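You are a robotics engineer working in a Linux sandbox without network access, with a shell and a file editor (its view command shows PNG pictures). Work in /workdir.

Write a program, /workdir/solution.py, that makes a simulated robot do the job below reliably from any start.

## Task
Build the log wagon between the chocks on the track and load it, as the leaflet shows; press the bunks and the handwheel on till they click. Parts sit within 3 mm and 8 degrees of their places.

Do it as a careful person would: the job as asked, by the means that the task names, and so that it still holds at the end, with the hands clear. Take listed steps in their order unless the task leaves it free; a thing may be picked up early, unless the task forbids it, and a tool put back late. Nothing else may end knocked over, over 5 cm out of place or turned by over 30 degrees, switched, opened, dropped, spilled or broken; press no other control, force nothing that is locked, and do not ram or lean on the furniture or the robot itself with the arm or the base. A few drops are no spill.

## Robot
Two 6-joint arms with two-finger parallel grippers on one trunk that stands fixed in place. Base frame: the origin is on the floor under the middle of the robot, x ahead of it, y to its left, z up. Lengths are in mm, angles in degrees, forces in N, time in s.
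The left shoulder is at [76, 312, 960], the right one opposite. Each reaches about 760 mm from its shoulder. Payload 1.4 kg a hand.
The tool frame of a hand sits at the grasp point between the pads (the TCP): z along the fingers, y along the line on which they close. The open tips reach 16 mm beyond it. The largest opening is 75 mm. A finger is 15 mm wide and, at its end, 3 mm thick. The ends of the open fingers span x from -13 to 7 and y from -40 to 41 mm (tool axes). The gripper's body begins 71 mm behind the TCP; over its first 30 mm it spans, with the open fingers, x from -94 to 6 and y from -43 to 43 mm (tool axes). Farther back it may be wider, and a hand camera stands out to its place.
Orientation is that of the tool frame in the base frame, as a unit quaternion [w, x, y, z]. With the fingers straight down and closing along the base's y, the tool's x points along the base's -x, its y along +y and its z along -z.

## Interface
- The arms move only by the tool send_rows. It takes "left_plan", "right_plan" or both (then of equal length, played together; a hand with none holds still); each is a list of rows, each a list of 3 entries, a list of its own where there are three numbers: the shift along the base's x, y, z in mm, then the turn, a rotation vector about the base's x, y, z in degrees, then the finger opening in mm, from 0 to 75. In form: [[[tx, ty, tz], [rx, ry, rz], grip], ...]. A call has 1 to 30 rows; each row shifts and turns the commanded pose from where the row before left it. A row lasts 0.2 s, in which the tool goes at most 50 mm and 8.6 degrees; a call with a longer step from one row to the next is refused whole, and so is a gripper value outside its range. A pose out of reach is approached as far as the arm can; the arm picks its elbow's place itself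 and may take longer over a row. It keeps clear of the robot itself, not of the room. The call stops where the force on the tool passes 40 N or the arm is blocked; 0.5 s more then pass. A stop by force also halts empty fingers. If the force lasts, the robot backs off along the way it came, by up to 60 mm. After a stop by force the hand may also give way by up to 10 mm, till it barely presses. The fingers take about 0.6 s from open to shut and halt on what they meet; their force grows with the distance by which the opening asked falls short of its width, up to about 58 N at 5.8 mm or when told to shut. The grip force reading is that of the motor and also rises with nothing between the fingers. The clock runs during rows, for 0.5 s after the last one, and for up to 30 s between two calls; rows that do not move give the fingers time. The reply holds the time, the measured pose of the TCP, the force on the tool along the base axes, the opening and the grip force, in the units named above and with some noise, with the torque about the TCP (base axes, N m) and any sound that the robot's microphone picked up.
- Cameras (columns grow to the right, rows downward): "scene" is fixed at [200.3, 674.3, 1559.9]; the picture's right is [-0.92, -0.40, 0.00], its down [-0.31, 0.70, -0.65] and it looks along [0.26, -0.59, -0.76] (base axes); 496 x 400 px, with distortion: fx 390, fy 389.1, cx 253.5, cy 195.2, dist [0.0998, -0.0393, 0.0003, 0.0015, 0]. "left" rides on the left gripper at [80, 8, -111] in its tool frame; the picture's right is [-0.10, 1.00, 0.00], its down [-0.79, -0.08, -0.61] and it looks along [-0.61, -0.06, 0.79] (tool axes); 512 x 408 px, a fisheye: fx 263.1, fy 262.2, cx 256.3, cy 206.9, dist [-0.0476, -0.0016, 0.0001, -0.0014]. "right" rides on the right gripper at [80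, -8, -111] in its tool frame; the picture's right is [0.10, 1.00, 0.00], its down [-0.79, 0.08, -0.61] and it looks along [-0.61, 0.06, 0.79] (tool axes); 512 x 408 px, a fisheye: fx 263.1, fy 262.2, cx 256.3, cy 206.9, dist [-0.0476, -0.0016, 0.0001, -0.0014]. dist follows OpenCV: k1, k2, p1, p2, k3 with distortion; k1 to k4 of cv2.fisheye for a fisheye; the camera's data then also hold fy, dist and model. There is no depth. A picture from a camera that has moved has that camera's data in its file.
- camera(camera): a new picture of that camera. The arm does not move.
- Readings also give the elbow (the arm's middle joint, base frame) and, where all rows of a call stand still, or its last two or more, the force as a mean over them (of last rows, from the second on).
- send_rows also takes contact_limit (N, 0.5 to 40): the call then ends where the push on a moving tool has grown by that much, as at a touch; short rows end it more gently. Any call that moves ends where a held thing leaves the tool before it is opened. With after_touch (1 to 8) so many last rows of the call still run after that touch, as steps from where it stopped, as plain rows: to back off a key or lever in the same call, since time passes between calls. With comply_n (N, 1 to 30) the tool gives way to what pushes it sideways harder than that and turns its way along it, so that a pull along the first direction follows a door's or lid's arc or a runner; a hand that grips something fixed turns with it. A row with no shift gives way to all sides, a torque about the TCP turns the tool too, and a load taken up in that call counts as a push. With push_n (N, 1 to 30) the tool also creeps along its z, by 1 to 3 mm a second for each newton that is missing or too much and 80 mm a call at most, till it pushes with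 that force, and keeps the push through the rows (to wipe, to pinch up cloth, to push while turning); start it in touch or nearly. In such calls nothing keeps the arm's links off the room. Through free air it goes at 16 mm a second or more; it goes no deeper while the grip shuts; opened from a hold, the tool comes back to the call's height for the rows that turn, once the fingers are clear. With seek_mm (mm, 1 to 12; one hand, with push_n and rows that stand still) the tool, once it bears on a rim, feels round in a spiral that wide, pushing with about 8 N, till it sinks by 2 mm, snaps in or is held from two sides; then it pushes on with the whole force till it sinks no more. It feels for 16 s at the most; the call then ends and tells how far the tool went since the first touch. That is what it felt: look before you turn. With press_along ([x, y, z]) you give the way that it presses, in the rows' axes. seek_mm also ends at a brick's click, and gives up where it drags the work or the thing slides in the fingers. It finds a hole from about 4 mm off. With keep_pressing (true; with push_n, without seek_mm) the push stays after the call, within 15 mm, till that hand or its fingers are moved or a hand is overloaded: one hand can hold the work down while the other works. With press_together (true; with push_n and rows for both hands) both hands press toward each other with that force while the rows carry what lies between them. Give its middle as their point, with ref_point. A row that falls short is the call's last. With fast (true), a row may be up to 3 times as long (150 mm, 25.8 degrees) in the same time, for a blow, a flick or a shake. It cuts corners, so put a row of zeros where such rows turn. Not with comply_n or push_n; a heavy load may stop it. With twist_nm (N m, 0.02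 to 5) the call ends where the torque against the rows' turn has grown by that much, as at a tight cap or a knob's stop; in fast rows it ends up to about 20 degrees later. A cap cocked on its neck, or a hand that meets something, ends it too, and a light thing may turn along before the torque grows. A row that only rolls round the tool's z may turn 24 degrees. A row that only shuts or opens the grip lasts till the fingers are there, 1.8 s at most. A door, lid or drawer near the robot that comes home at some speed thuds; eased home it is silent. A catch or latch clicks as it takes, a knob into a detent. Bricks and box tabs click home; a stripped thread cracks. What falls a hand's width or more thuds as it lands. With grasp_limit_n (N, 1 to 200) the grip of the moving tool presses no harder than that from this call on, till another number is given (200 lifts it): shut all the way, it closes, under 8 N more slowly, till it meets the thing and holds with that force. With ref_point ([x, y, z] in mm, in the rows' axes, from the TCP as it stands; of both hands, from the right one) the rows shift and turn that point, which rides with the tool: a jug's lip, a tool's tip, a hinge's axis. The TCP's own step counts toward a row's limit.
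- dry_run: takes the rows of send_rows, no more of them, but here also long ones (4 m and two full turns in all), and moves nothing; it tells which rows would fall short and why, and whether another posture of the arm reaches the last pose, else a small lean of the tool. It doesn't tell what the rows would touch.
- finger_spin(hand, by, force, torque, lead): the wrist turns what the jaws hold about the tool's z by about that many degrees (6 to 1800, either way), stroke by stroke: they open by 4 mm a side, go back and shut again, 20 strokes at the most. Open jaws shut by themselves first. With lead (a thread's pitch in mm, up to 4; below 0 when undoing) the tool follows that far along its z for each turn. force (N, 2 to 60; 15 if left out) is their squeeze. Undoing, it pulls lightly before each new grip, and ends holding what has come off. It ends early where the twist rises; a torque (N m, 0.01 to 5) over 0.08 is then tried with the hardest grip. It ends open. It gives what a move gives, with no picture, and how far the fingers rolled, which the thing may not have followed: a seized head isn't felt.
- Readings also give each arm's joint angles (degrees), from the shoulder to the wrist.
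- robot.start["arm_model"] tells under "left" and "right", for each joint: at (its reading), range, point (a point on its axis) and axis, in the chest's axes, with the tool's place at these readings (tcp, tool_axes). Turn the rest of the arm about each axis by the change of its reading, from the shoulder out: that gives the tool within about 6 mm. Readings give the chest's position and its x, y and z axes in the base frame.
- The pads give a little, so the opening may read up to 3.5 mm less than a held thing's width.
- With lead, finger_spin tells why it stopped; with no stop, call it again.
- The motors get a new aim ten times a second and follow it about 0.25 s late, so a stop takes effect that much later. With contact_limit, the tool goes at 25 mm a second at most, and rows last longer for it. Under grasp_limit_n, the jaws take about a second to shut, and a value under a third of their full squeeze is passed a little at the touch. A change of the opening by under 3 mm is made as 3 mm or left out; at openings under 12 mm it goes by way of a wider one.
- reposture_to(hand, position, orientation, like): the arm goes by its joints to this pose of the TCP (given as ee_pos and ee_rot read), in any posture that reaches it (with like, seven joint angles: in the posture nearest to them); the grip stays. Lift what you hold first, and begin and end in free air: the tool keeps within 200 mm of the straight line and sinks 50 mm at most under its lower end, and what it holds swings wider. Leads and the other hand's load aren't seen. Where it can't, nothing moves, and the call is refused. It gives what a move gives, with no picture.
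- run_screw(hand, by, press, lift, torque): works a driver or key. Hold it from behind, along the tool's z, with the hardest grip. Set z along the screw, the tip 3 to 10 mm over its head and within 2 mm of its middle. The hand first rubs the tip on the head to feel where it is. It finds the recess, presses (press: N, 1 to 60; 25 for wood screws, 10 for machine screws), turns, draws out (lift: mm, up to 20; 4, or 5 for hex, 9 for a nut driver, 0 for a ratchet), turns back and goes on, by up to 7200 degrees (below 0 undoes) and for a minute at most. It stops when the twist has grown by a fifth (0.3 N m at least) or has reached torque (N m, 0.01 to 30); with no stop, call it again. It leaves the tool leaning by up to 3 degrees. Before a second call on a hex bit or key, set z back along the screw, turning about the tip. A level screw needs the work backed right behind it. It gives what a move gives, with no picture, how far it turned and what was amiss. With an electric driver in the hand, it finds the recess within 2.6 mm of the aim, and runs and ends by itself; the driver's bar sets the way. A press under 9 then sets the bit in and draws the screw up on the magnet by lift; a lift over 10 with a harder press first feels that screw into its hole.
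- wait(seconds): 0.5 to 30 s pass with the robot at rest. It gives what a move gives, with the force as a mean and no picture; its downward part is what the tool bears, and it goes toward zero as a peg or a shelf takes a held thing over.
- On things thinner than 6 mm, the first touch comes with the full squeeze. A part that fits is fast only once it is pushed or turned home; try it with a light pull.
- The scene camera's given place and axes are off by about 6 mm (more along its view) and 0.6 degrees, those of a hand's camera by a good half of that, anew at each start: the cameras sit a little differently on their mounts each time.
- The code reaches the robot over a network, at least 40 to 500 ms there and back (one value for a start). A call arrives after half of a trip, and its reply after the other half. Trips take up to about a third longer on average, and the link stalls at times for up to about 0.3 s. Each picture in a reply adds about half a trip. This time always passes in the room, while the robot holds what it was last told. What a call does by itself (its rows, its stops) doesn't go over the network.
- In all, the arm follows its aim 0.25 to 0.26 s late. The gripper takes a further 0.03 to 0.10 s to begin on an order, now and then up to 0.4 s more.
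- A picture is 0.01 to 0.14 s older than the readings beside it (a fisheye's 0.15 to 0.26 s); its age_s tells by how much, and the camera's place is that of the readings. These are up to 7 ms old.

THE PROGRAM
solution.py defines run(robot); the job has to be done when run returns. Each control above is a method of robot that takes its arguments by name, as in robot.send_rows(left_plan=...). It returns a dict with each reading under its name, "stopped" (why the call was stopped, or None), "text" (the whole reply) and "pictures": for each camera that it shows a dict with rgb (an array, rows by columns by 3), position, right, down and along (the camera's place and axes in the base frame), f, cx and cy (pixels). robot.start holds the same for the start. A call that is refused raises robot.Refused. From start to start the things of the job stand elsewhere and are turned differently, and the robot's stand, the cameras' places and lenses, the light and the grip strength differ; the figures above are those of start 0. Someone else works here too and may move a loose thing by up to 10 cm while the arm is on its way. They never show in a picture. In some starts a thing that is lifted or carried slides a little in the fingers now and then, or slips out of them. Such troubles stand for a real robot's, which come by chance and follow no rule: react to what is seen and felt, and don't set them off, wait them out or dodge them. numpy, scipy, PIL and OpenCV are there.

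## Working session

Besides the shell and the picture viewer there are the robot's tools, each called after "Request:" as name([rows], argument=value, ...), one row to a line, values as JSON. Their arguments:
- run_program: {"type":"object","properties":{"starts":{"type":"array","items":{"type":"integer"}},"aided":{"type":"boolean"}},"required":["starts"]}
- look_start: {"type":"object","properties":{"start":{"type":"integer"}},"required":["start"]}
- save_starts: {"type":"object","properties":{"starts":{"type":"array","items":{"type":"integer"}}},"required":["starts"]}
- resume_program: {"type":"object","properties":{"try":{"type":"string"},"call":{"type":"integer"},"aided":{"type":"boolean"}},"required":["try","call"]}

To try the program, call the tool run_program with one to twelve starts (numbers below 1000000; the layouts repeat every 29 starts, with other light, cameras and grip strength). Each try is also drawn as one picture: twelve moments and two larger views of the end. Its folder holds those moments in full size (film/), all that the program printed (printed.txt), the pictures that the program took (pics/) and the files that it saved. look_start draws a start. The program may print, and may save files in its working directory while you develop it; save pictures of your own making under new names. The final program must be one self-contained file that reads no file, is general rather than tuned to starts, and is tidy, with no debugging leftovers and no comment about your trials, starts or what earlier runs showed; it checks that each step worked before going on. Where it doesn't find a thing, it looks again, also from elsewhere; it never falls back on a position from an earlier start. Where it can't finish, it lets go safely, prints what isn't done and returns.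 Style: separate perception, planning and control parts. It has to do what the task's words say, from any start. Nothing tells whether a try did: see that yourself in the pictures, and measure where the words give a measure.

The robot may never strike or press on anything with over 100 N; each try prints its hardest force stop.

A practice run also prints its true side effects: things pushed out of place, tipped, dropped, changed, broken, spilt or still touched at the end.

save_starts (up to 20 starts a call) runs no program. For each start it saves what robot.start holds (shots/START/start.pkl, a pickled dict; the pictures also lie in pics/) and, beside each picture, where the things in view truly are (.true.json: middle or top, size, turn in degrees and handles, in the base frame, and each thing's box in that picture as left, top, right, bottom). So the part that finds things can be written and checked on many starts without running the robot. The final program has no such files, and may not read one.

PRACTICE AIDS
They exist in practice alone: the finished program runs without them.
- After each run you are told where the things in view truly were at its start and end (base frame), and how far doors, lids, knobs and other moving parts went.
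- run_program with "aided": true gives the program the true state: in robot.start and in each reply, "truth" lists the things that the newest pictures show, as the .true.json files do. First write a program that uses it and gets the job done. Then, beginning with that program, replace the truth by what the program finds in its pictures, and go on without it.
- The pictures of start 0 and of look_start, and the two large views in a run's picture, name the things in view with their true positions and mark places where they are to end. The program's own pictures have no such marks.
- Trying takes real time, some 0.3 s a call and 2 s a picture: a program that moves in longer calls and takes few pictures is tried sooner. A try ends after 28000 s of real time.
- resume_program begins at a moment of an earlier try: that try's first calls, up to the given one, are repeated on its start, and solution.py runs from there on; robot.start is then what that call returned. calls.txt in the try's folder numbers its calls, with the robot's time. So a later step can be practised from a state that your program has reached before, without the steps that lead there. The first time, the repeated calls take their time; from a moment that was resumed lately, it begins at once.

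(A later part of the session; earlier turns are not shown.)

Request:
run_program(starts=[124,125,126,127,128,130,131,134,136,138,141,143])

```text
start 124: the program ran to its end; ended at 1965 s after 1249 calls; force stops 0; side effects: none; picture: runs/070_start124/film.png
truly, at the start (base frame, mm): wheelset middle [384.0, -173.0, 768.0], turned -34.0 degrees; wheelset middle [411.0, -254.0, 768.0], turned -93.0 degrees; wagon frame middle [478.0, 315.0, 785.0], turned 0.0 degrees; knuckle coupler middle [510.0, 227.0, 756.0], turned -90.0 degrees; knuckle coupler middle [763.0, 221.0, 748.0], turned -70.0 degrees; stake middle [356.0, 227.0, 783.0], turned -90.0 degrees; stake middle [393.0, 227.0, 783.0], turned -90.0 degrees; stake middle [430.0, 227.0, 783.0], turned -90.0 degrees; stake middle [467.0, 227.0, 783.0], turned -90.0 degrees; log middle [606.0, -278.0, 765.0], turned -93.0 degrees; log middle [550.0, -275.0, 765.0], turned -93.0 degrees; log middle [494.0, -272.0, 765.0], turned -93.0 degrees; log bunk middle [408.0, -308.0, 757.0], turned -93.0 degrees; log bunk middle [368.0, -389.0, 751.0], turned -97.0 degrees; brake handwheel middle [694.0, 248.0, 748.0], turned 66.0 degrees; wheel and log board middle [492.0, -272.0, 748.0], turned -93.0 degrees
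truly, at the end (base frame, mm): wheelset middle [536.0, 52.0, 784.0], turned 90.0 degrees; wheelset middle [536.0, -52.0, 784.0], turned -90.0 degrees; wagon frame middle [536.0, 0.0, 810.0], turned -90.0 degrees; knuckle coupler middle [537.0, 125.0, 803.0], turned 90.0 degrees; knuckle coupler middle [536.0, -126.0, 803.0], turned -90.0 degrees; stake middle [572.0, 51.0, 850.0], turned -122.0 degrees; stake middle [501.0, -52.0, 850.0], turned -99.0 degrees; stake middle [501.0, 52.0, 850.0], turned -57.0 degrees; stake middle [571.0, -53.0, 850.0], turned -91.0 degrees; log middle [536.0, -1.0, 871.0], turned -91.0 degrees; log middle [521.0, -1.0, 845.0], turned 89.0 degrees; log middle [551.0, -1.0, 845.0], turned -91.0 degrees; log bunk middle [537.0, 52.0, 823.0], turned -90.0 degrees; log bunk middle [536.0, -52.0, 823.0], turned -91.0 degrees; brake handwheel middle [510.0, -98.0, 845.0], turned 53.0 degrees; wagon frame board middle [479.0, 275.0, 752.0], turned -90.0 degrees
The wagon is built and loaded.
calls 1249 cpu 237

start 125: the program ran to its end; ended at 1576 s after 1067 calls; force stops 0; side effects: none; picture: runs/070_start125/film.png
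truly, at the start (base frame, mm): wheelset middle [358.0, -148.0, 768.0], turned 90.0 degrees; wheelset middle [298.0, -240.0, 764.0], turned 66.0 degrees; wagon frame middle [429.0, 346.0, 785.0], turned 3.0 degrees; knuckle coupler middle [464.0, 260.0, 756.0], turned -87.0 degrees; knuckle coupler middle [714.0, 256.0, 748.0], turned 78.0 degrees; stake middle [311.0, 253.0, 783.0], turned -87.0 degrees; stake middle [348.0, 254.0, 783.0], turned -87.0 degrees; stake middle [385.0, 256.0, 783.0], turned -87.0 degrees; stake middle [422.0, 258.0, 783.0], turned -87.0 degrees; log middle [558.0, -257.0, 765.0], turned -92.0 degrees; log middle [502.0, -255.0, 765.0], turned -92.0 degrees; log middle [446.0, -254.0, 765.0], turned -92.0 degrees; log bunk middle [361.0, -291.0, 757.0], turned -92.0 degrees; log bunk middle [359.0, -339.0, 757.0], turned -92.0 degrees; brake handwheel middle [531.0, 237.0, 756.0], turned 178.0 degrees; chocked track middle [485.0, 50.0, 758.0], turned -90.0 degrees
truly, at the end (base frame, mm): wheelset middle [486.0, 102.0, 784.0], turned 90.0 degrees; wheelset middle [486.0, -2.0, 784.0], turned 90.0 degrees; wagon frame middle [487.0, 50.0, 810.0], turned -90.0 degrees; knuckle coupler middle [487.0, 176.0, 803.0], turned 90.0 degrees; knuckle coupler middle [486.0, -76.0, 803.0], turned -90.0 degrees; stake middle [522.0, -2.0, 850.0], turned -73.0 degrees; stake middle [450.0, 102.0, 850.0], turned -130.0 degrees; stake middle [522.0, 103.0, 850.0], turned -176.0 degrees; stake middle [451.0, -2.0, 850.0], turned 180.0 degrees; log middle [486.0, 50.0, 870.0], turned -90.0 degrees; log middle [470.0, 51.0, 845.0], turned -89.0 degrees; log middle [502.0, 51.0, 845.0], turned 89.0 degrees; log bunk middle [487.0, -2.0, 823.0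], turned -90.0 degrees; log bunk middle [487.0, 102.0, 823.0], turned -89.0 degrees; brake handwheel middle [461.0, -48.0, 845.0], turned 127.0 degrees; wagon frame board middle [432.0, 307.0, 752.0], turned -87.0 degrees
The wagon is built and loaded.
calls 1067 cpu 224

start 126: the program ran to its end; ended at 1867 s after 1192 calls; force stops 0; side effects: none; picture: runs/070_start126/film.png
truly, at the start (base frame, mm): wheelset middle [468.0, -58.0, 764.0], turned -158.0 degrees; wheelset middle [458.0, -162.0, 768.0], turned -94.0 degrees; wagon frame middle [534.0, 418.0, 785.0], turned -6.0 degrees; knuckle coupler middle [556.0, 327.0, 756.0], turned -96.0 degrees; knuckle coupler middle [622.0, 309.0, 756.0], turned 129.0 degrees; stake middle [403.0, 344.0, 783.0], turned -96.0 degrees; stake middle [440.0, 340.0, 783.0], turned -96.0 degrees; stake middle [477.0, 336.0, 783.0], turned -96.0 degrees; stake middle [514.0, 332.0, 783.0], turned -96.0 degrees; log middle [652.0, -189.0, 765.0], turned -94.0 degrees; log middle [597.0, -185.0, 765.0], turned -94.0 degrees; log middle [541.0, -181.0, 765.0], turned -94.0 degrees; log bunk middle [377.0, -110.0, 751.0], turned 171.0 degrees; log bunk middle [451.0, -263.0, 757.0], turned -94.0 degrees; brake handwheel middle [791.0, 355.0, 748.0], turned 89.0 degrees; wagon frame board middle [530.0, 378.0, 752.0], turned -96.0 degrees
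truly, at the end (base frame, mm): wheelset middle [586.0, 152.0, 784.0], turned -90.0 degrees; wheelset middle [586.0, 48.0, 784.0], turned -90.0 degrees; wagon frame middle [586.0, 100.0, 810.0], turned -90.0 degrees; knuckle coupler middle [587.0, 226.0, 803.0], turned 90.0 degrees; knuckle coupler middle [587.0, -26.0, 803.0], turned -90.0 degrees; stake middle [551.0, 48.0, 850.0], turned 118.0 degrees; stake middle [551.0, 152.0, 850.0], turned -49.0 degrees; stake middle [622.0, 152.0, 850.0], turned 158.0 degrees; stake middle [622.0, 48.0, 850.0], turned -62.0 degrees; log middle [587.0, 100.0, 870.0], turned -90.0 degrees; log middle [571.0, 99.0, 845.0], turned -90.0 degrees; log middle [603.0, 100.0, 845.0], turned 90.0 degrees; log bunk middle [586.0, 48.0, 823.0], turned 90.0 degrees; log bunk middle [586.0, 152.0, 823.0], turned -90.0 degrees; brake handwheel middle [560.0, 2.0, 845.0], turned 145.0 degrees; wagon frame board middle [531.0, 378.0, 752.0], turned -96.0 degrees
The wagon is built and loaded.
calls 1192 cpu 222

start 127: the program ran to its end; ended at 2048 s after 1178 calls; force stops 0; side effects: none; picture: runs/070_start127/film.png
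truly, at the start (base frame, mm): wheelset middle [397.0, -181.0, 764.0], turned -73.0 degrees; wheelset middle [412.0, -270.0, 764.0], turned 106.0 degrees; wagon frame middle [528.0, 364.0, 785.0], turned -8.0 degrees; knuckle coupler middle [442.0, 260.0, 756.0], turned 175.0 degrees; knuckle coupler middle [763.0, 291.0, 748.0], turned -74.0 degrees; stake middle [395.0, 294.0, 783.0], turned -98.0 degrees; stake middle [432.0, 289.0, 783.0], turned -98.0 degrees; stake middle [468.0, 284.0, 783.0], turned -98.0 degrees; stake middle [505.0, 279.0, 783.0], turned -98.0 degrees; log middle [665.0, -234.0, 765.0], turned -87.0 degrees; log middle [609.0, -237.0, 765.0], turned -87.0 degrees; log middle [553.0, -240.0, 765.0], turned -87.0 degrees; log bunk middle [450.0, -101.0, 749.0], turned -83.0 degrees; log bunk middle [473.0, -332.0, 757.0], turned -87.0 degrees; brake handwheel middle [701.0, 314.0, 748.0], turned -105.0 degrees; wheel and log board middle [551.0, -240.0, 748.0], turned -87.0 degrees
truly, at the end (base frame, mm): wheelset middle [586.0, 102.0, 784.0], turned 90.0 degrees; wheelset middle [586.0, -2.0, 784.0], turned 90.0 degrees; wagon frame middle [587.0, 49.0, 810.0], turned -90.0 degrees; knuckle coupler middle [587.0, 175.0, 803.0], turned 90.0 degrees; knuckle coupler middle [587.0, -76.0, 803.0], turned -90.0 degrees; stake middle [551.0, 101.0, 850.0], turned -31.0 degrees; stake middle [624.0, -3.0, 850.0], turned -73.0 degrees; stake middle [552.0, -2.0, 850.0], turned -108.0 degrees; stake middle [623.0, 102.0, 850.0], turned -67.0 degrees; log middle [589.0, 50.0, 871.0], turned -90.0 degrees; log middle [574.0, 50.0, 845.0], turned 90.0 degrees; log middle [604.0, 49.0, 845.0], turned -90.0 degrees; log bunk middle [587.0,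 101.0, 823.0], turned -89.0 degrees; log bunk middle [587.0, -3.0, 823.0], turned -91.0 degrees; brake handwheel middle [561.0, -49.0, 845.0], turned -126.0 degrees; wagon frame board middle [523.0, 325.0, 752.0], turned -98.0 degrees
The wagon is built and loaded.
calls 1178 cpu 206

start 128: the program ran to its end; ended at 1557 s after 947 calls; force stops 0; side effects: none; picture: runs/070_start128/film.png
truly, at the start (base frame, mm): wheelset middle [300.0, -108.0, 764.0], turned 79.0 degrees; wheelset middle [350.0, -179.0, 768.0], turned -93.0 degrees; wagon frame middle [445.0, 405.0, 785.0], turned 0.0 degrees; knuckle coupler middle [477.0, 318.0, 756.0], turned -90.0 degrees; knuckle coupler middle [709.0, 284.0, 748.0], turned 65.0 degrees; stake middle [323.0, 317.0, 783.0], turned -90.0 degrees; stake middle [360.0, 317.0, 783.0], turned -90.0 degrees; stake middle [397.0, 317.0, 783.0], turned -90.0 degrees; stake middle [434.0, 317.0, 783.0], turned -90.0 degrees; log middle [545.0, -204.0, 765.0], turned -93.0 degrees; log middle [489.0, -201.0, 765.0], turned -93.0 degrees; log middle [433.0, -198.0, 765.0], turned -93.0 degrees; log bunk middle [347.0, -233.0, 757.0], turned -93.0 degrees; log bunk middle [344.0, -281.0, 757.0], turned -93.0 degrees; brake handwheel middle [654.0, 329.0, 748.0], turned 120.0 degrees; chocked track middle [485.0, 100.0, 758.0], turned -90.0 degrees
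truly, at the end (base frame, mm): wheelset middle [486.0, 48.0, 784.0], turned 90.0 degrees; wagon frame middle [486.0, 100.0, 810.0], turned -90.0 degrees; knuckle coupler middle [485.0, -26.0, 803.0], turned -90.0 degrees; stake middle [451.0, 48.0, 850.0], turned 177.0 degrees; stake middle [521.0, 48.0, 850.0], turned -118.0 degrees; stake middle [521.0, 152.0, 850.0], turned 135.0 degrees; stake middle [450.0, 152.0, 850.0], turned 139.0 degrees; log middle [486.0, 100.0, 871.0], turned -90.0 degrees; log middle [501.0, 100.0, 845.0], turned -90.0 degrees; log middle [471.0, 100.0, 845.0], turned -90.0 degrees; log bunk middle [486.0, 48.0, 823.0], turned -90.0 degrees; log bunk middle [486.0, 152.0, 823.0], turned -90.0 degrees; brake handwheel middle [460.0, 2.0, 845.0], turned 49.0 degrees; wagon frame board middle [446.0, 365.0, 752.0], turned -90.0 degrees; yellow duster middle [554.0, -412.0, 765.0], its own corners [[538.0, -449.0, 743.0], [430.0, -430.0, 747.0], [512.0, -416.0, 794.0], [672.0, -448.0, 744.0]], 27% lying open; wheel and log board middle [431.0, -198.0, 748.0], turned -93.0 degrees
The wagon is built and loaded.
calls 947 cpu 184

start 130: the program ran to its end; ended at 2005 s after 1265 calls; force stops 0; side effects: none; picture: runs/070_start130/film.png
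truly, at the start (base frame, mm): wheelset middle [394.0, 2.0, 764.0], turned 47.0 degrees; wheelset middle [386.0, -96.0, 768.0], turned -127.0 degrees; wagon frame middle [495.0, 455.0, 785.0], turned 0.0 degrees; knuckle coupler middle [503.0, 335.0, 756.0], turned 176.0 degrees; knuckle coupler middle [763.0, 411.0, 748.0], turned -3.0 degrees; stake middle [373.0, 367.0, 783.0], turned -90.0 degrees; stake middle [410.0, 367.0, 783.0], turned -90.0 degrees; stake middle [447.0, 367.0, 783.0], turned -90.0 degrees; stake middle [484.0, 367.0, 783.0], turned -90.0 degrees; log middle [603.0, -119.0, 765.0], turned -88.0 degrees; log middle [547.0, -120.0, 765.0], turned -88.0 degrees; log middle [491.0, -122.0, 765.0], turned -88.0 degrees; log bunk middle [409.0, -164.0, 757.0], turned -88.0 degrees; log bunk middle [389.0, -245.0, 755.0], turned -177.0 degrees; brake handwheel middle [598.0, 388.0, 756.0], turned 75.0 degrees; wheel and log board middle [489.0, -122.0, 748.0], turned -88.0 degrees
truly, at the end (base frame, mm): wheelset middle [536.0, 202.0, 784.0], turned 90.0 degrees; wheelset middle [535.0, 98.0, 784.0], turned -90.0 degrees; wagon frame middle [536.0, 150.0, 810.0], turned -90.0 degrees; knuckle coupler middle [536.0, 276.0, 803.0], turned 90.0 degrees; knuckle coupler middle [536.0, 24.0, 803.0], turned -90.0 degrees; stake middle [573.0, 98.0, 850.0], turned -79.0 degrees; stake middle [501.0, 98.0, 850.0], turned -128.0 degrees; stake middle [501.0, 202.0, 850.0], turned 2.0 degrees; stake middle [573.0, 201.0, 850.0], turned -109.0 degrees; log middle [536.0, 151.0, 869.0], turned 90.0 degrees; log middle [520.0, 149.0, 845.0], turned -90.0 degrees; log middle [554.0, 150.0, 845.0], turned 90.0 degrees; log bunk middle [536.0, 98.0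, 823.0], turned -91.0 degrees; log bunk middle [536.0, 202.0, 823.0], turned -90.0 degrees; brake handwheel middle [510.0, 52.0, 845.0], turned 13.0 degrees; wagon frame board middle [496.0, 415.0, 752.0], turned -90.0 degrees
The wagon is built and loaded.
calls 1265 cpu 254

start 131: the program ran to its end; ended at 1816 s after 1139 calls; force stops 0; side effects: none; picture: runs/070_start131/film.png
truly, at the start (base frame, mm): wheelset middle [289.0, -5.0, 764.0], turned -138.0 degrees; wheelset middle [363.0, -111.0, 768.0], turned -90.0 degrees; wagon frame middle [418.0, 469.0, 785.0], turned -3.0 degrees; knuckle coupler middle [446.0, 380.0, 756.0], turned -93.0 degrees; knuckle coupler middle [519.0, 392.0, 756.0], turned 172.0 degrees; stake middle [292.0, 387.0, 783.0], turned -93.0 degrees; stake middle [329.0, 385.0, 783.0], turned -93.0 degrees; stake middle [366.0, 383.0, 783.0], turned -93.0 degrees; stake middle [403.0, 381.0, 783.0], turned -93.0 degrees; log middle [559.0, -125.0, 765.0], turned -90.0 degrees; log middle [503.0, -125.0, 765.0], turned -90.0 degrees; log middle [447.0, -125.0, 765.0], turned -90.0 degrees; log bunk middle [363.0, -165.0, 757.0], turned -90.0 degrees; log bunk middle [339.0, -245.0, 756.0], turned -22.0 degrees; brake handwheel middle [726.0, 409.0, 748.0], turned 170.0 degrees; wagon frame board middle [416.0, 429.0, 752.0], turned -93.0 degrees
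truly, at the end (base frame, mm): wheelset middle [485.0, 202.0, 784.0], turned -89.0 degrees; wheelset middle [486.0, 98.0, 784.0], turned -89.0 degrees; wagon frame middle [486.0, 150.0, 810.0], turned -89.0 degrees; knuckle coupler middle [488.0, 24.0, 803.0], turned -89.0 degrees; knuckle coupler middle [483.0, 276.0, 803.0], turned 91.0 degrees; stake middle [450.0, 97.0, 850.0], turned -99.0 degrees; stake middle [450.0, 202.0, 850.0], turned -149.0 degrees; stake middle [521.0, 203.0, 850.0], turned 134.0 degrees; stake middle [523.0, 99.0, 850.0], turned -79.0 degrees; log middle [486.0, 151.0, 869.0], turned -90.0 degrees; log middle [469.0, 150.0, 845.0], turned -90.0 degrees; log middle [503.0, 151.0, 845.0], turned -89.0 degrees; log bunk middle [486.0, 98.0, 823.0], turned -88.0 degrees; log bunk middle [485.0, 202.0, 823.0], turned -89.0 degrees; brake handwheel middle [461.0, 52.0, 845.0], turned 174.0 degrees; wagon frame board middle [417.0, 429.0, 752.0], turned -93.0 degrees
The wagon is built and loaded.
calls 1139 cpu 214

start 134: the program ran to its end; ended at 1579 s after 994 calls; force stops 0; side effects: none; picture: runs/070_start134/film.png
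truly, at the start (base frame, mm): wheelset middle [390.0, -72.0, 764.0], turned 178.0 degrees; wheelset middle [309.0, -293.0, 764.0], turned -33.0 degrees; wagon frame middle [429.0, 407.0, 785.0], turned -4.0 degrees; knuckle coupler middle [473.0, 332.0, 756.0], turned 136.0 degrees; knuckle coupler middle [641.0, 333.0, 748.0], turned -178.0 degrees; stake middle [301.0, 328.0, 783.0], turned -94.0 degrees; stake middle [338.0, 325.0, 783.0], turned -94.0 degrees; stake middle [375.0, 323.0, 783.0], turned -94.0 degrees; stake middle [412.0, 320.0, 783.0], turned -94.0 degrees; log middle [559.0, -175.0, 765.0], turned -90.0 degrees; log middle [503.0, -175.0, 765.0], turned -90.0 degrees; log middle [447.0, -175.0, 765.0], turned -90.0 degrees; log bunk middle [336.0, -207.0, 757.0], turned -94.0 degrees; log bunk middle [288.0, -140.0, 753.0], turned 3.0 degrees; brake handwheel middle [537.0, 272.0, 756.0], turned 179.0 degrees; wheel and log board middle [445.0, -175.0, 748.0], turned -90.0 degrees
truly, at the end (base frame, mm): wheelset middle [486.0, 48.0, 784.0], turned -90.0 degrees; wagon frame middle [486.0, 100.0, 810.0], turned -90.0 degrees; knuckle coupler middle [487.0, -25.0, 803.0], turned -90.0 degrees; stake middle [451.0, 49.0, 850.0], turned 150.0 degrees; stake middle [521.0, 152.0, 850.0], turned -40.0 degrees; stake middle [521.0, 48.0, 850.0], turned 166.0 degrees; stake middle [451.0, 152.0, 850.0], turned -153.0 degrees; log middle [485.0, 101.0, 871.0], turned -90.0 degrees; log middle [470.0, 100.0, 845.0], turned -90.0 degrees; log middle [500.0, 100.0, 845.0], turned -90.0 degrees; log bunk middle [486.0, 152.0, 823.0], turned -90.0 degrees; log bunk middle [487.0, 48.0, 823.0], turned -90.0 degrees; brake handwheel middle [461.0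, 2.0, 845.0], turned 110.0 degrees; wagon frame board middle [427.0, 367.0, 752.0], turned -94.0 degrees; yellow duster middle [554.0, -413.0, 765.0], its own corners [[538.0, -449.0, 743.0], [430.0, -430.0, 747.0], [512.0, -417.0, 794.0], [672.0, -449.0, 744.0]], 27% lying open; wheel and log board middle [445.0, -175.0, 748.0], turned -90.0 degrees
The wagon is built and loaded.
calls 994 cpu 195

start 136: the program ran to its end; ended at 1732 s after 990 calls; force stops 0; side effects: none; picture: runs/070_start136/film.png
truly, at the start (base frame, mm): wheelset middle [356.0, -157.0, 768.0], turned -89.0 degrees; wheelset middle [357.0, -219.0, 768.0], turned -89.0 degrees; wagon frame middle [446.0, 364.0, 785.0], turned -3.0 degrees; knuckle coupler middle [478.0, 248.0, 756.0], turned 77.0 degrees; knuckle coupler middle [520.0, 273.0, 756.0], turned -93.0 degrees; stake middle [320.0, 283.0, 783.0], turned -93.0 degrees; stake middle [357.0, 281.0, 783.0], turned -93.0 degrees; stake middle [394.0, 279.0, 783.0], turned -93.0 degrees; stake middle [431.0, 277.0, 783.0], turned -93.0 degrees; log middle [553.0, -229.0, 765.0], turned -89.0 degrees; log middle [497.0, -230.0, 765.0], turned -89.0 degrees; log middle [441.0, -231.0, 765.0], turned -89.0 degrees; log bunk middle [356.0, -285.0, 757.0], turned -86.0 degrees; log bunk middle [297.0, -351.0, 753.0], turned -136.0 degrees; brake handwheel middle [736.0, 314.0, 748.0], turned -64.0 degrees; chocked track middle [485.0, 50.0, 758.0], turned -90.0 degrees
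truly, at the end (base frame, mm): wheelset middle [485.0, -2.0, 784.0], turned -90.0 degrees; wagon frame middle [485.0, 50.0, 810.0], turned -90.0 degrees; knuckle coupler middle [484.0, -76.0, 803.0], turned -90.0 degrees; knuckle coupler middle [486.0, 175.0, 803.0], turned 90.0 degrees; stake middle [449.0, -2.0, 850.0], turned 178.0 degrees; stake middle [520.0, 101.0, 850.0], turned -135.0 degrees; stake middle [450.0, 102.0, 850.0], turned -53.0 degrees; stake middle [520.0, -2.0, 850.0], turned -110.0 degrees; log middle [470.0, 49.0, 845.0], turned 89.0 degrees; log middle [485.0, 49.0, 870.0], turned -91.0 degrees; log middle [500.0, 49.0, 845.0], turned -91.0 degrees; log bunk middle [485.0, 102.0, 823.0], turned -90.0 degrees; log bunk middle [484.0, -2.0, 823.0], turned -90.0 degrees; brake handwheel middle [458.0, -48.0, 845.0], turned -124.0 degrees; wagon frame board middle [445.0, 325.0, 752.0], turned -93.0 degrees; yellow duster middle [554.0, -462.0, 765.0], its own corners [[538.0, -499.0, 743.0], [430.0, -480.0, 747.0], [512.0, -466.0, 794.0], [672.0, -498.0, 744.0]], 27% lying open
The wagon is built and loaded.
calls 990 cpu 195

start 138: the program ran to its end; ended at 1749 s after 1216 calls; force stops 0; side effects: none; picture: runs/070_start138/film.png
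truly, at the start (base frame, mm): wheelset middle [347.0, -14.0, 764.0], turned 155.0 degrees; wheelset middle [393.0, -112.0, 768.0], turned -92.0 degrees; wagon frame middle [498.0, 466.0, 785.0], turned 4.0 degrees; knuckle coupler middle [539.0, 371.0, 756.0], turned 71.0 degrees; knuckle coupler middle [605.0, 317.0, 748.0], turned -17.0 degrees; stake middle [382.0, 370.0, 783.0], turned -86.0 degrees; stake middle [419.0, 373.0, 783.0], turned -86.0 degrees; stake middle [456.0, 375.0, 783.0], turned -86.0 degrees; stake middle [493.0, 378.0, 783.0], turned -86.0 degrees; log middle [588.0, -134.0, 765.0], turned -92.0 degrees; log middle [533.0, -132.0, 765.0], turned -92.0 degrees; log middle [477.0, -130.0, 765.0], turned -92.0 degrees; log bunk middle [391.0, -166.0, 757.0], turned -92.0 degrees; log bunk middle [362.0, -243.0, 756.0], turned -26.0 degrees; brake handwheel middle [796.0, 385.0, 748.0], turned -2.0 degrees; wagon frame board middle [500.0, 427.0, 752.0], turned -86.0 degrees
truly, at the end (base frame, mm): wheelset middle [535.0, 202.0, 784.0], turned -89.0 degrees; wheelset middle [536.0, 98.0, 784.0], turned -90.0 degrees; wagon frame middle [535.0, 150.0, 810.0], turned -89.0 degrees; knuckle coupler middle [537.0, 24.0, 803.0], turned -89.0 degrees; knuckle coupler middle [533.0, 276.0, 803.0], turned 91.0 degrees; stake middle [500.0, 201.0, 850.0], turned -12.0 degrees; stake middle [572.0, 98.0, 850.0], turned -123.0 degrees; stake middle [571.0, 202.0, 850.0], turned -10.0 degrees; stake middle [501.0, 98.0, 850.0], turned 26.0 degrees; log middle [535.0, 150.0, 870.0], turned 91.0 degrees; log middle [519.0, 150.0, 845.0], turned -89.0 degrees; log middle [552.0, 151.0, 845.0], turned -89.0 degrees; log bunk middle [536.0, 98.0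, 823.0], turned -90.0 degrees; log bunk middle [535.0, 202.0, 823.0], turned -89.0 degrees; brake handwheel middle [511.0, 51.0, 845.0], turned 65.0 degrees; wagon frame board middle [501.0, 427.0, 752.0], turned -86.0 degrees
The wagon is built and loaded.
calls 1216 cpu 229

start 141: the program ran to its end; ended at 2057 s after 1179 calls; force stops 0; side effects: none; picture: runs/070_start141/film.png
truly, at the start (base frame, mm): wheelset middle [383.0, -74.0, 768.0], turned 99.0 degrees; wheelset middle [375.0, -123.0, 768.0], turned 79.0 degrees; wagon frame middle [495.0, 405.0, 785.0], turned 0.0 degrees; knuckle coupler middle [527.0, 318.0, 756.0], turned -90.0 degrees; knuckle coupler middle [667.0, 395.0, 748.0], turned -156.0 degrees; stake middle [373.0, 317.0, 783.0], turned -90.0 degrees; stake middle [410.0, 317.0, 783.0], turned -90.0 degrees; stake middle [447.0, 317.0, 783.0], turned -90.0 degrees; stake middle [484.0, 317.0, 783.0], turned -90.0 degrees; log middle [590.0, -209.0, 765.0], turned -99.0 degrees; log middle [535.0, -200.0, 765.0], turned -99.0 degrees; log middle [479.0, -191.0, 765.0], turned -99.0 degrees; log bunk middle [390.0, -218.0, 757.0], turned -99.0 degrees; log bunk middle [398.0, -291.0, 757.0], turned -35.0 degrees; brake handwheel middle [574.0, 268.0, 748.0], turned 108.0 degrees; wagon frame board middle [495.0, 365.0, 752.0], turned -90.0 degrees
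truly, at the end (base frame, mm): wheelset middle [536.0, 152.0, 784.0], turned 90.0 degrees; wheelset middle [536.0, 48.0, 784.0], turned 90.0 degrees; wagon frame middle [536.0, 99.0, 810.0], turned -90.0 degrees; knuckle coupler middle [537.0, 225.0, 803.0], turned 90.0 degrees; knuckle coupler middle [536.0, -26.0, 803.0], turned -90.0 degrees; stake middle [501.0, 47.0, 850.0], turned -88.0 degrees; stake middle [572.0, 151.0, 850.0], turned -123.0 degrees; stake middle [571.0, 48.0, 850.0], turned -165.0 degrees; stake middle [500.0, 151.0, 850.0], turned -123.0 degrees; log middle [535.0, 99.0, 870.0], turned -90.0 degrees; log middle [551.0, 98.0, 845.0], turned -90.0 degrees; log middle [520.0, 99.0, 845.0], turned -90.0 degrees; log bunk middle [536.0, 47.0, 823.0], turned -90.0 degrees; log bunk middle [536.0, 151.0, 823.0], turned 90.0 degrees; brake handwheel middle [510.0, 2.0, 845.0], turned 175.0 degrees; wagon frame board middle [496.0, 365.0, 752.0], turned -90.0 degrees
The wagon is built and loaded.
calls 1179 cpu 288

start 143: the program ran to its end; ended at 1692 s after 957 calls; force stops 0; side effects: none; picture: runs/070_start143/film.png
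truly, at the start (base frame, mm): wheelset middle [310.0, -61.0, 768.0], turned -17.0 degrees; wheelset middle [346.0, -133.0, 768.0], turned -88.0 degrees; wagon frame middle [441.0, 445.0, 785.0], turned 1.0 degrees; knuckle coupler middle [475.0, 358.0, 756.0], turned -89.0 degrees; knuckle coupler middle [697.0, 388.0, 748.0], turned -93.0 degrees; stake middle [321.0, 354.0, 783.0], turned -89.0 degrees; stake middle [358.0, 355.0, 783.0], turned -89.0 degrees; stake middle [395.0, 356.0, 783.0], turned -89.0 degrees; stake middle [432.0, 357.0, 783.0], turned -89.0 degrees; log middle [542.0, -140.0, 765.0], turned -88.0 degrees; log middle [486.0, -142.0, 765.0], turned -88.0 degrees; log middle [430.0, -144.0, 765.0], turned -88.0 degrees; log bunk middle [348.0, -187.0, 757.0], turned -88.0 degrees; log bunk middle [349.0, -235.0, 757.0], turned -88.0 degrees; brake handwheel middle [598.0, 472.0, 748.0], turned -108.0 degrees; wagon frame board middle [442.0, 405.0, 752.0], turned -89.0 degrees
truly, at the end (base frame, mm): wheelset middle [485.0, 202.0, 784.0], turned 90.0 degrees; wheelset middle [486.0, 98.0, 784.0], turned -90.0 degrees; wagon frame middle [486.0, 150.0, 810.0], turned -90.0 degrees; knuckle coupler middle [485.0, 275.0, 803.0], turned 90.0 degrees; knuckle coupler middle [486.0, 24.0, 803.0], turned -90.0 degrees; stake middle [450.0, 202.0, 850.0], turned -131.0 degrees; stake middle [521.0, 98.0, 850.0], turned 167.0 degrees; stake middle [520.0, 202.0, 850.0], turned 147.0 degrees; stake middle [451.0, 97.0, 850.0], turned -87.0 degrees; log middle [486.0, 149.0, 871.0], turned -90.0 degrees; log middle [471.0, 149.0, 845.0], turned -90.0 degrees; log middle [501.0, 151.0, 845.0], turned -90.0 degrees; log bunk middle [486.0,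 98.0, 823.0], turned -90.0 degrees; log bunk middle [485.0, 202.0, 823.0], turned -90.0 degrees; brake handwheel middle [460.0, 51.0, 845.0], turned 131.0 degrees; wagon frame board middle [443.0, 405.0, 752.0], turned -89.0 degrees
The wagon is built and loaded.
calls 957 cpu 245
```

```bash
cd /workdir; for r in runs/070_start*; do echo "== $r  snaps: $(grep -c -E 'heard:.*(snap|click)' $r/log.txt) pops: $(grep -c -E 'heard:.*pop' $r/log.txt) thuds: $(grep -c -E 'heard:.*thud' $r/log.txt)"; grep -E "PRINT|BLOCKERS" $r/log.txt | grep -v "calls\|is built" | cut -c1-130; done; for r in runs/069_start* runs/070_start*; do echo -n "${r:14} "; grep -E "RESULT (far|near|top) log" $r/log.txt | sed -E 's/.*RESULT (\w+) log \[ *(\S+) +(\S+) .*/\1 \2 \3;/' | tr '\n' ' '; echo; done
```

```text
== runs/070_start124  snaps: 3 pops: 0 thuds: 0
[357 84s] PRINT right coupler: the coupler is not where it was
[453 102s] PRINT right coupler: the coupler is not where it was
[509 110s] PRINT left bunk: the bunk is not where it was
[914 164s] PRINT near stake of the right bunk: the near stake of the right bunk can't be put in with this grip
[914 165s] PRINT near stake of the right bunk: the near stake of the right bunk can't be put in with this grip
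== runs/070_start125  snaps: 3 pops: 0 thuds: 0
[726 142s] PRINT near stake of the right bunk: the left arm was stopped: stopped in row 5 (left hand): the held thing left the too
[869 179s] PRINT far log: the right arm was stopped: stopped in row 8 (right hand): the held thing left the tool; the commanded po
[1039 218s] PRINT last look: the stake is not where it was
== runs/070_start126  snaps: 3 pops: 0 thuds: 0
== runs/070_start127  snaps: 3 pops: 0 thuds: 0
== runs/070_start128  snaps: 3 pops: 0 thuds: 0
== runs/070_start130  snaps: 3 pops: 0 thuds: 0
[61 44s] PRINT left wheelset: the wheelset is not where it was
[1006 205s] PRINT far log: the left arm was stopped: stopped in row 6 (left hand): the held thing left the tool; the commanded pos
== runs/070_start131  snaps: 3 pops: 0 thuds: 0
[620 125s] PRINT handwheel: the handwheel is not where it was
[1091 206s] PRINT last look: the stake is not where it was
== runs/070_start134  snaps: 3 pops: 0 thuds: 0
== runs/070_start136  snaps: 3 pops: 0 thuds: 0
== runs/070_start138  snaps: 3 pops: 0 thuds: 0
[237 68s] PRINT left coupler: the coupler is not where it was
== runs/070_start141  snaps: 3 pops: 0 thuds: 0
[535 166s] PRINT handwheel: the fingers shut to 0 mm on the handwheel
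[584 192s] PRINT handwheel: the handwheel can't be put in with this grip
[584 192s] PRINT handwheel: the handwheel can't be put in with this grip
[790 220s] PRINT far stake of the left bunk: the frame is not where it was
[986 251s] PRINT far log: the right arm was stopped: stopped in row 6 (right hand): the held thing left the tool; the commanded po
== runs/070_start143  snaps: 3 pops: 0 thuds: 0
[207 54s] PRINT left coupler: the coupler is not where it was
100 far 1.46 -1.6; near 0.14 -0.31; top 0.28 -0.36; 
111 far 0.28 0.53; near -0.47 -0.37; top 0.82 -0.28; 
113 far -0.2 -2.05; near 0.1 1.91; top 0.92 2.05; 
115 far 0.71 -1.87; near -0.23 -0.79; top -0.7 -0.75; 
87 far -0.85 0.18; near 1.03 0.7; top -0.08 0.41; 
88 far -0.11 0.85; near -0.36 0.05; top 0.52 0.8; 
89 far 0.47 1.99; near 0.72 0.37; top -0.81 1.1; 
90 far -0.26 1.67; near 0.04 -0.84; top 0.04 1.2; 
91 far 0.05 1.17; near -0.23 0.01; top 0.52 1.33; 
92 far -0.4 0.38; near -0.14 1.05; top -0.24 0.82; 
93 far -0.53 0.9; near 0.39 -0.56; top 0.12 1.03; 
94 far -0.45 0.32; near -0.31 -0.56; top 1.01 0.11; 
124 far 0.58 -0.85; near 1.47 0.92; top 0.17 0.21; 
125 far 1.09 -1.84; near -0.35 0.26; top 0.33 0.29; 
126 far -0.21 1.28; near 0.89 0.42; top -0.1 1.43; 
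127 far 0.75 -0.63; near -0.43 0.13; top 0.31 1.83; 
128 far 0.92 -1.8; near 0.12 0.14; top -0.33 0.51; 
130 far 0.07 -2.52; near 0.56 -0.86; top -0.56 1.4; 
131 far -0.41 0.91; near 0.29 -0.48; top -0.14 1.15; 
134 far 0.5 -1.3; near 0.42 -0.11; top -0.26 -0.77; 
136 far 0.76 -0.37; near 0.47 0.69; top 0.54 1.23; 
138 far -0.58 0.33; near -0.45 -0.34; top -0.52 -0.4; 
141 far 0.73 -1.24; near 0.62 -1.07; top -0.36 0.18; 
143 far -1.14 -0.89; near 0.07 1.29; top 0.08 0.65; 
```

```bash
cd /workdir && cat dev/mk.sh && wc -l src/* && cat src/44_raking.py
```

```text
#!/bin/bash
cd /workdir; python - "$@" <<'P'
import glob,sys
parts=[open(f).read().strip('\n') for f in sorted(glob.glob('src/*.py'))+sys.argv[1:]]
open('solution.py','w').write('\n\n\n'.join(parts)+'\n')
P
python -m py_compile solution.py && wc -l solution.py
   101 src/00_head.py
   159 src/05_solids.py
   162 src/10_camera.py
    52 src/12_fingers.py
   153 src/15_fit.py
    53 src/16_register.py
   300 src/20_parts.py
   273 src/22_find.py
   135 src/24_scene.py
   158 src/30_arm.py
   198 src/40_paths.py
   200 src/42_grasps.py
    64 src/43_pushes.py
    63 src/44_raking.py
   235 src/50_hand.py
   220 src/60_worker.py
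   132 src/61_search.py
   191 src/62_place.py
   240 src/70_job.py
  3089 total
# ======================================================================================================
# Planning: raking in a part that lies beyond the fingers' grasp, with a stake
# ======================================================================================================

RAKE_GRIPS = grips(7.8, EY, -EZ, [(0, 0, 54)], (10, 20, 30))
RAKE_TIP = np.array([0.0, 0.0, 5.0])
LONGEST_STROKE = 15.0
Stroke = collections.namedtuple("Stroke", "first last shift")


def better_spots(arm, part, others):
    """Level shifts that leave a part nearer and freer, one for each direction, the best first."""
    skin, others = apply(part.pose, part.kind.shape.skin), others.near(part.centre, 200)
    lengths = np.arange(0, 121, 6)[:, None]
    shifts = lengths[..., None] * (turns(EZ, np.radians(range(0, 360, 12))) @ EX)
    low, high = (np.array([[others.distance(skin + shift + height * EZ).min() for shift in row] for row in shifts])
                 for height in (2.5, 11.5))
    reach = np.linalg.norm((part.centre + shifts - arm.base)[..., :2], axis=2)
    costs = np.interp(reach, (150, 260, 560, 645, 750), (11, 0, 0, 7, 60)) + np.interp(high, (0, 8, 40), (12, 5, 0))
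    costs[1:] += lengths[1:] / 40 + np.interp(np.minimum.accumulate(low[1:]), (1, 1.5, 12), (999, 4, 0))
    best = costs.min(0)
    return [shifts[costs[:, k].argmin(), k] for k in np.argsort(best) if best[k] < costs[0, 0]]


def plan_stroke(arm, part, held, room, others):
    """The poses between which a stake, held so, pushes a part some way towards a better spot; or None.

    The stake leans over the part, which keeps that from toppling."""
    middle = np.r_[part.centre[:2], apply(part.pose, part.kind.shape.hull)[:, 2].min() + 8.5]
    shaft, load = np.outer(np.arange(1, 45, 2), EZ), apply(held, STAKE.shape.skin)
    for shift in better_spots(arm, part, others)[:8]:
        way, options = unit(shift), []
        behind = middle - np.outer(np.arange(100), way)
        start = behind[part.solids.distance(behind) < 11][-1]
        for touch in touches(arm, start, range(-20, 21, 10), range(0, 81, 3), range(-75, 76, 15), apply(held, [RAKE_TIP])):
            up = touch.tool[:3, :3] @ held[:3, 2]
            pitch = np.degrees(np.arctan2(up[2], up @ way))
            if 38 < pitch < 100 and up[2] > 0.55:
                options.append(touch._replace(cost=touch.cost + ((pitch - 58) / 10) ** 2 + (np.cross(up, way)[2] / 0.35) ** 2))
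        shift = way * min(np.linalg.norm(shift), LONGEST_STROKE)
        options.sort(key=lambda touch: touch.cost)
        touch = first_roomy(options, room + others, [0 * EZ, shift + 6 * way, 18 * EZ], 1, 7.8, load)
        if touch:
            slid = [shifted(touch.tool @ held, length * way) for length in range(-8, 24)]
            contact = next((t for t in slid if part.solids.distance(apply(t, shaft)).min() < 3.3), slid[-1])
            return Stroke(shifted(contact, -6 * way), shifted(contact, shift), shift)
    return None


def plan_raking(arm, part, stakes, scene):
    """The stake with which an arm can best rake a part, and how it is taken; or None."""
    options = []
    for stake in stakes:
        holds = Holds(arm, STAKE, Site(stake.pose, scene.room + scene.solids(stake), 8), RAKE_GRIPS)
        options += [(stake, hold) for hold in map(holds.best, range(len(RAKE_GRIPS))) if hold]
    for stake, hold in sorted(options, key=lambda option: option[1].cost + option[1].grip.cost)[:6]:
        if plan_stroke(arm, part, inverse(hold.grip.pose), scene.room, scene.solids(part, stake)):
            return stake, hold
    return None


def easy_to_take(arm, part, obstacles):
    return Holds(arm, part.kind, Site(part.pose, obstacles, 8), part.kind.grips).offers(6.5)
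```

```bash
cd /workdir && cat src/00_head.py && cat src/70_job.py
```

```text
"""Builds the log wagon on the chocked track and loads it, as the leaflet shows.

Perception registers each hand picture to the grid of the cutting mat and fits models of the parts to it.
Planning chooses grasps that the arms can reach at both the pick and the place, clear of everything else.
Control drives the soft arms by their readings and checks each step. Lengths in mm, angles in degrees.
"""
import collections
import contextlib
import copy
import itertools

import cv2
import numpy as np
from scipy import linalg, ndimage
from scipy.sparse import csgraph
from scipy.spatial.transform import Rotation

# ======================================================================================================
# Geometry
# ======================================================================================================

EX, EY, EZ = np.eye(3)
SIDES = (-1, 1)


def unit(v):
    v = np.asarray(v, float)
    return v / (np.linalg.norm(v, axis=-1, keepdims=True) + 1e-12)


def turn(rotvec_rad):
    return cv2.Rodrigues(np.asarray(rotvec_rad, float))[0]


def turns(axis, radians):
    """Rotation matrices about one unit axis, for an array of angles."""
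    cross = np.cross(np.eye(3), axis)
    angle = np.asarray(radians, float)[..., None, None]
    return np.eye(3) + np.sin(angle) * cross + (1 - np.cos(angle)) * (cross @ cross)


def about(axis, degrees):
    return turn(unit(axis) * np.radians(degrees))


def rotvec(rot):
    return Rotation.from_matrix(rot).as_rotvec()


def pose(position=(0, 0, 0), rot=None):
    t = np.eye(4)
    t[:3, 3] = position
    if rot is not None:
        t[:3, :3] = rot
    return t


def flat_pose(x, y, z, yaw=0.0):
    return pose((x, y, z), about(EZ, yaw))


def spun(axis, degrees):
    return pose(rot=about(axis, degrees))


def inverse(t):
    return pose(-t[:3, :3].T @ t[:3, 3], t[:3, :3].T)


def apply(t, points):
    return np.asarray(points, float) @ t[:3, :3].T + t[:3, 3]


def shifted(t, shift):
    return pose(t[:3, 3] + shift, t[:3, :3])


def nudged(t, step):
    """The pose shifted by step[:3] and turned about its own origin by the rotation vector step[3:] (rad)."""
    return pose(t[:3, 3] + step[:3], turn(step[3:]) @ t[:3, :3])


def difference(a, b):
    """The step that nudges pose b into pose a."""
    return np.r_[a[:3, 3] - b[:3, 3], rotvec(a[:3, :3] @ b[:3, :3].T)]


def gap(a, b):
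    """Distance (mm) and angle (degrees) between two poses."""
    step = difference(a, b)
    return np.linalg.norm(step[:3]), np.degrees(np.linalg.norm(step[3:]))


def yaw_of(t):
    return np.degrees(np.arctan2(t[1, 0], t[0, 0]))


def wrapped(value, period=360.0):
    return (value + period / 2) % period - period / 2


# ======================================================================================================
# Control: the job
# ======================================================================================================

FITTINGS = {BUNK: Pressing, LOG: Laying}


class Job(Searcher):
    """Fills the wagon's places one after the other, and makes good what goes wrong on the way."""

    def __init__(self, robot):
        super().__init__(robot)
        self.places, self.efforts, self.tried = [], collections.Counter(), []
        self.bound_for, self.rack, self.reviewed = None, None, False

    def build(self):
        self.survey()
        self.places = wagon_places(self.scene.of(TRACK)[0])
        self.fill()

    def fill(self):
        while max(self.efforts.values(), default=0) < 16:
            place = self.next_place()
            self.efforts[place] += 1
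            try:
                if self.link.popped:
                    self.find_unsnapped()
                elif self.doubts():
                    self.clear_doubts()
                elif place:
                    self.reviewed = False
                    self.work_on(place)
                elif self.reviewed:
                    return
                else:
                    self.review()
            except Trouble as trouble:
                print(f"{place.name if place else 'last look'}: {trouble}")
                self.break_off()

    def break_off(self):
        for hand in self.hands:
            with contextlib.suppress(Trouble):
                self.withdraw(hand)

    def finish(self):
        """Leaves the hands empty and clear of the wagon."""
        self.break_off()
        for hand in self.hands:
            with contextlib.suppress(Trouble):
                if hand.held:
                    self.put_away(hand)
                self.park(hand)

    def holder(self, thing):
        return next((hand for hand in self.hands if hand.held is thing), None)

    def in_place(self, thing):
        return any(place.part is thing and place.filled for place in self.places)

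    def loose(self, kind):
        return [thing for thing in self.scene.of(kind) if not self.in_place(thing)]

    def next_place(self):
        """The first place that lacks its part. A part that has come to lie in an empty place counts as put in."""
        for place in self.places:
            for part in self.loose(place.kind) if place.below.part and not place.filled else ():
                if place.holds(part) and not self.holder(part):
                    place.take_in(part)
        return next((place for place in self.places if not place.done), None)

    def doubts(self):
        """The things that were not where they had been, or seem to have left their places.

        While a hand is full, only those of the wagon count."""
        busy = any(hand.held for hand in self.hands)
        return [thing for thing in self.scene.things if not self.holder(thing)
                and (thing.doubted and not busy or thing.carrier and (thing.doubted or not self.in_place(thing)))]

    def clear_doubts(self):
        for thing in self.doubts():
            place = next((place for place in self.places if place.part is thing), None)
            found = thing.pose if place and place.clicked else self.search(thing.kind, thing)
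            thing.doubted, thing.inspected, thing.lost = False, True, found is None
            if found is not None:
                thing.pose = thing.kind.nearest(found, thing.pose)
                if place and place.below.kind is TRACK and not place.filled:
                    self.scene.take_along(place)
            if not self.in_place(thing):
                thing.mount_on(None)

    def find_unsnapped(self):
        """After a pop, the snapped part that stands highest is the one that has come off."""
        self.link.popped, heights = False, {}
        for place in (place for place in self.places if place.clicked):
            found = self.inspect(place.part)
            if found is not None:
                place.part.pose = place.kind.nearest(found, place.part.pose)
            heights[place] = np.inf if found is None else place.miss(place.part)[0][2]
        if heights:
            place = max(heights, key=heights.get)
            place.clicked, place.tries, place.part.doubted = False, 0, heights[place] == np.inf

    def blockers(self, place):
        """What lies in a place or over it, the topmost first: all but the parts up to it and what rides on such a part."""
        fine = [other.part for other in self.places[:self.places.index(place) + 1] if other.filled]
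        things = [thing for thing in self.scene.things if thing.kind not in LANDMARKS and thing not in fine
                  and thing.carrier not in self.scene.of(place.kind)]
        return sorted(filter(place.blocked_by, things), key=lambda thing: -thing.centre[2])

    def plan_clearing(self, parts):
        """A part to set down on the mat, and how: by one of its own grips, or else pinched as it lies."""
        arms = [hand.arm for hand in self.hands]
        for rough, part in itertools.product((False, True), parts):
            transfer = Route(arms, part, as_it_lies(part) if rough else part.kind, None, self.scene, self.tried).nearer()
            if transfer:
                return part, transfer
        return None

    def plan_unloading(self, place):
        """How to take off the last of the later parts beside a place, where they leave the fingers no room."""
        middle = apply(place.over(), [place.kind.centre])
        later = [other.part for other in self.places[self.places.index(place) + 1:]
                 if other.filled and not other.clicked and other.part.solids.distance(middle)[0] < 60]
        clearing = self.plan_clearing(later[-1:])
        if clearing is None:
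            raise Trouble("no hand has room to put it in")
        return clearing

    def plan(self, place, parts):
        """Which of the parts to move next for a place, and how."""
        arms = [hand.arm for hand in self.hands]
        routes = [Route(arms, part, part.kind, place.over(), self.scene, self.tried) for part in parts]
        if not any(route.can_put() for route in routes):
            return self.plan_unloading(place)
        best, limit = None, np.inf
        for route in routes:
            transfer = route.direct(limit)
            if transfer:
                best, limit = (route.part, transfer), transfer.cost
        limit -= DETOUR
        for route in routes:
            transfer = route.staged(limit)
            if transfer:
                best, limit = (route.part, transfer), transfer.cost - 2
        return best or self.plan_clearing(parts)

    def work_on(self, place):
        """Takes one step towards filling a place."""
        hand = next((hand for hand in self.hands if hand.held), None)
        bound_for, self.bound_for = self.bound_for, None
        if hand and bound_for and bound_for in (place, self.rack):
            return self.fit(hand, bound_for)
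        if hand:
            part = hand.held
            self.put_away(hand)
            part.doubted = True
            return
        parts, blockers = self.loose(place.kind), self.blockers(place)
        if len(blockers) == 1 and blockers[0] in parts and not place.filled:
            parts = blockers
        elif clearing := self.plan_clearing(blockers[:1]):
            return self.carry_out(place, *clearing)
        if place.filled:
            return Snapping(self, place).run()
        if plan := parts and self.plan(place, parts):
            return self.carry_out(place, *plan)
        for part in parts:
            part.doubted = not part.inspected
        if not self.doubts() and not self.rake_nearer(parts):
            self.find_another(place)

    def find_another(self, place):
        found = self.search(place.kind)
        if found is None:
            self.efforts[place] += 5
            raise Trouble(f"no {place.kind.name} was found that a hand can take")
        self.scene.things.append(Thing(place.kind, found))

    def rake_nearer(self, parts):
        """Borrows a stake to rake in a part that no hand can grasp where it lies; tells whether it could."""
        for part, hand in itertools.product(parts, self.hands):
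            plan = plan_raking(hand.arm, part, [stake for stake in self.loose(STAKE) if stake is not part], self.scene)
            if plan:
                stake, hold = plan
                self.rack = next((hole for board in self.scene.of(FRAME_BOARD) for hole in rack_places(board)
                                  if hole.holds(stake)), None)
                self.park(self.other(hand))
                self.take(hand, stake, hold)
                self.bound_for = self.rack
                self.rake(hand, part)
                return True
        return False

    def carry_out(self, place, part, transfer):
        hand = self.left if transfer.arm is self.left.arm else self.right
        self.park(self.other(hand))
        self.tried.append(transfer.take.tool)
        self.take(hand, part, transfer.take)
        self.tried[-1] = transfer.put.tool
        if transfer.stage:
            self.set_down(hand, transfer.stage)
            part.doubted |= transfer.take.grip.rough
        else:
            self.bound_for = place
            self.fit(hand, place)
        if transfer.stage or place.filled:
            self.tried.pop()

    def fit(self, hand, place):
        FITTINGS.get(place.kind, Fitting)(self, hand, place).run()

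    def review(self):
        """Looks over both ends of the wagon, to see whether all is still in its place."""
        frame = self.scene.of(FRAME)[0]
        for side in SIDES:
            point = apply(frame.pose, (75 * side, 0, 65))
            for hand in self.hands:
                self.park(hand)
            eyes = [hand for hand in self.hands if self.face(hand, point, 200, 42, range(-40, 41, 20))]
            parts = [part for part in self.scene.of(COUPLER, HANDWHEEL, STAKE, LOG)
                     if np.linalg.norm(part.centre - point) < 90 and not part.lost]
            if eyes:
                self.see(eyes, {part: LAID if part.kind is LOG else SEATED for part in [frame, *parts]})
        self.reviewed = True


def run(robot):
    job = Job(robot)
    try:
        job.build()
    except Trouble as trouble:
        print(trouble)
    finally:
        job.finish()
    undone = [place.name for place in job.places if not place.done or place.part.lost]
    if job.places and not undone:
        print("The wagon is built and loaded.")
    else:
        print("Not done:", ", ".join(undone) or "the whole wagon")
```

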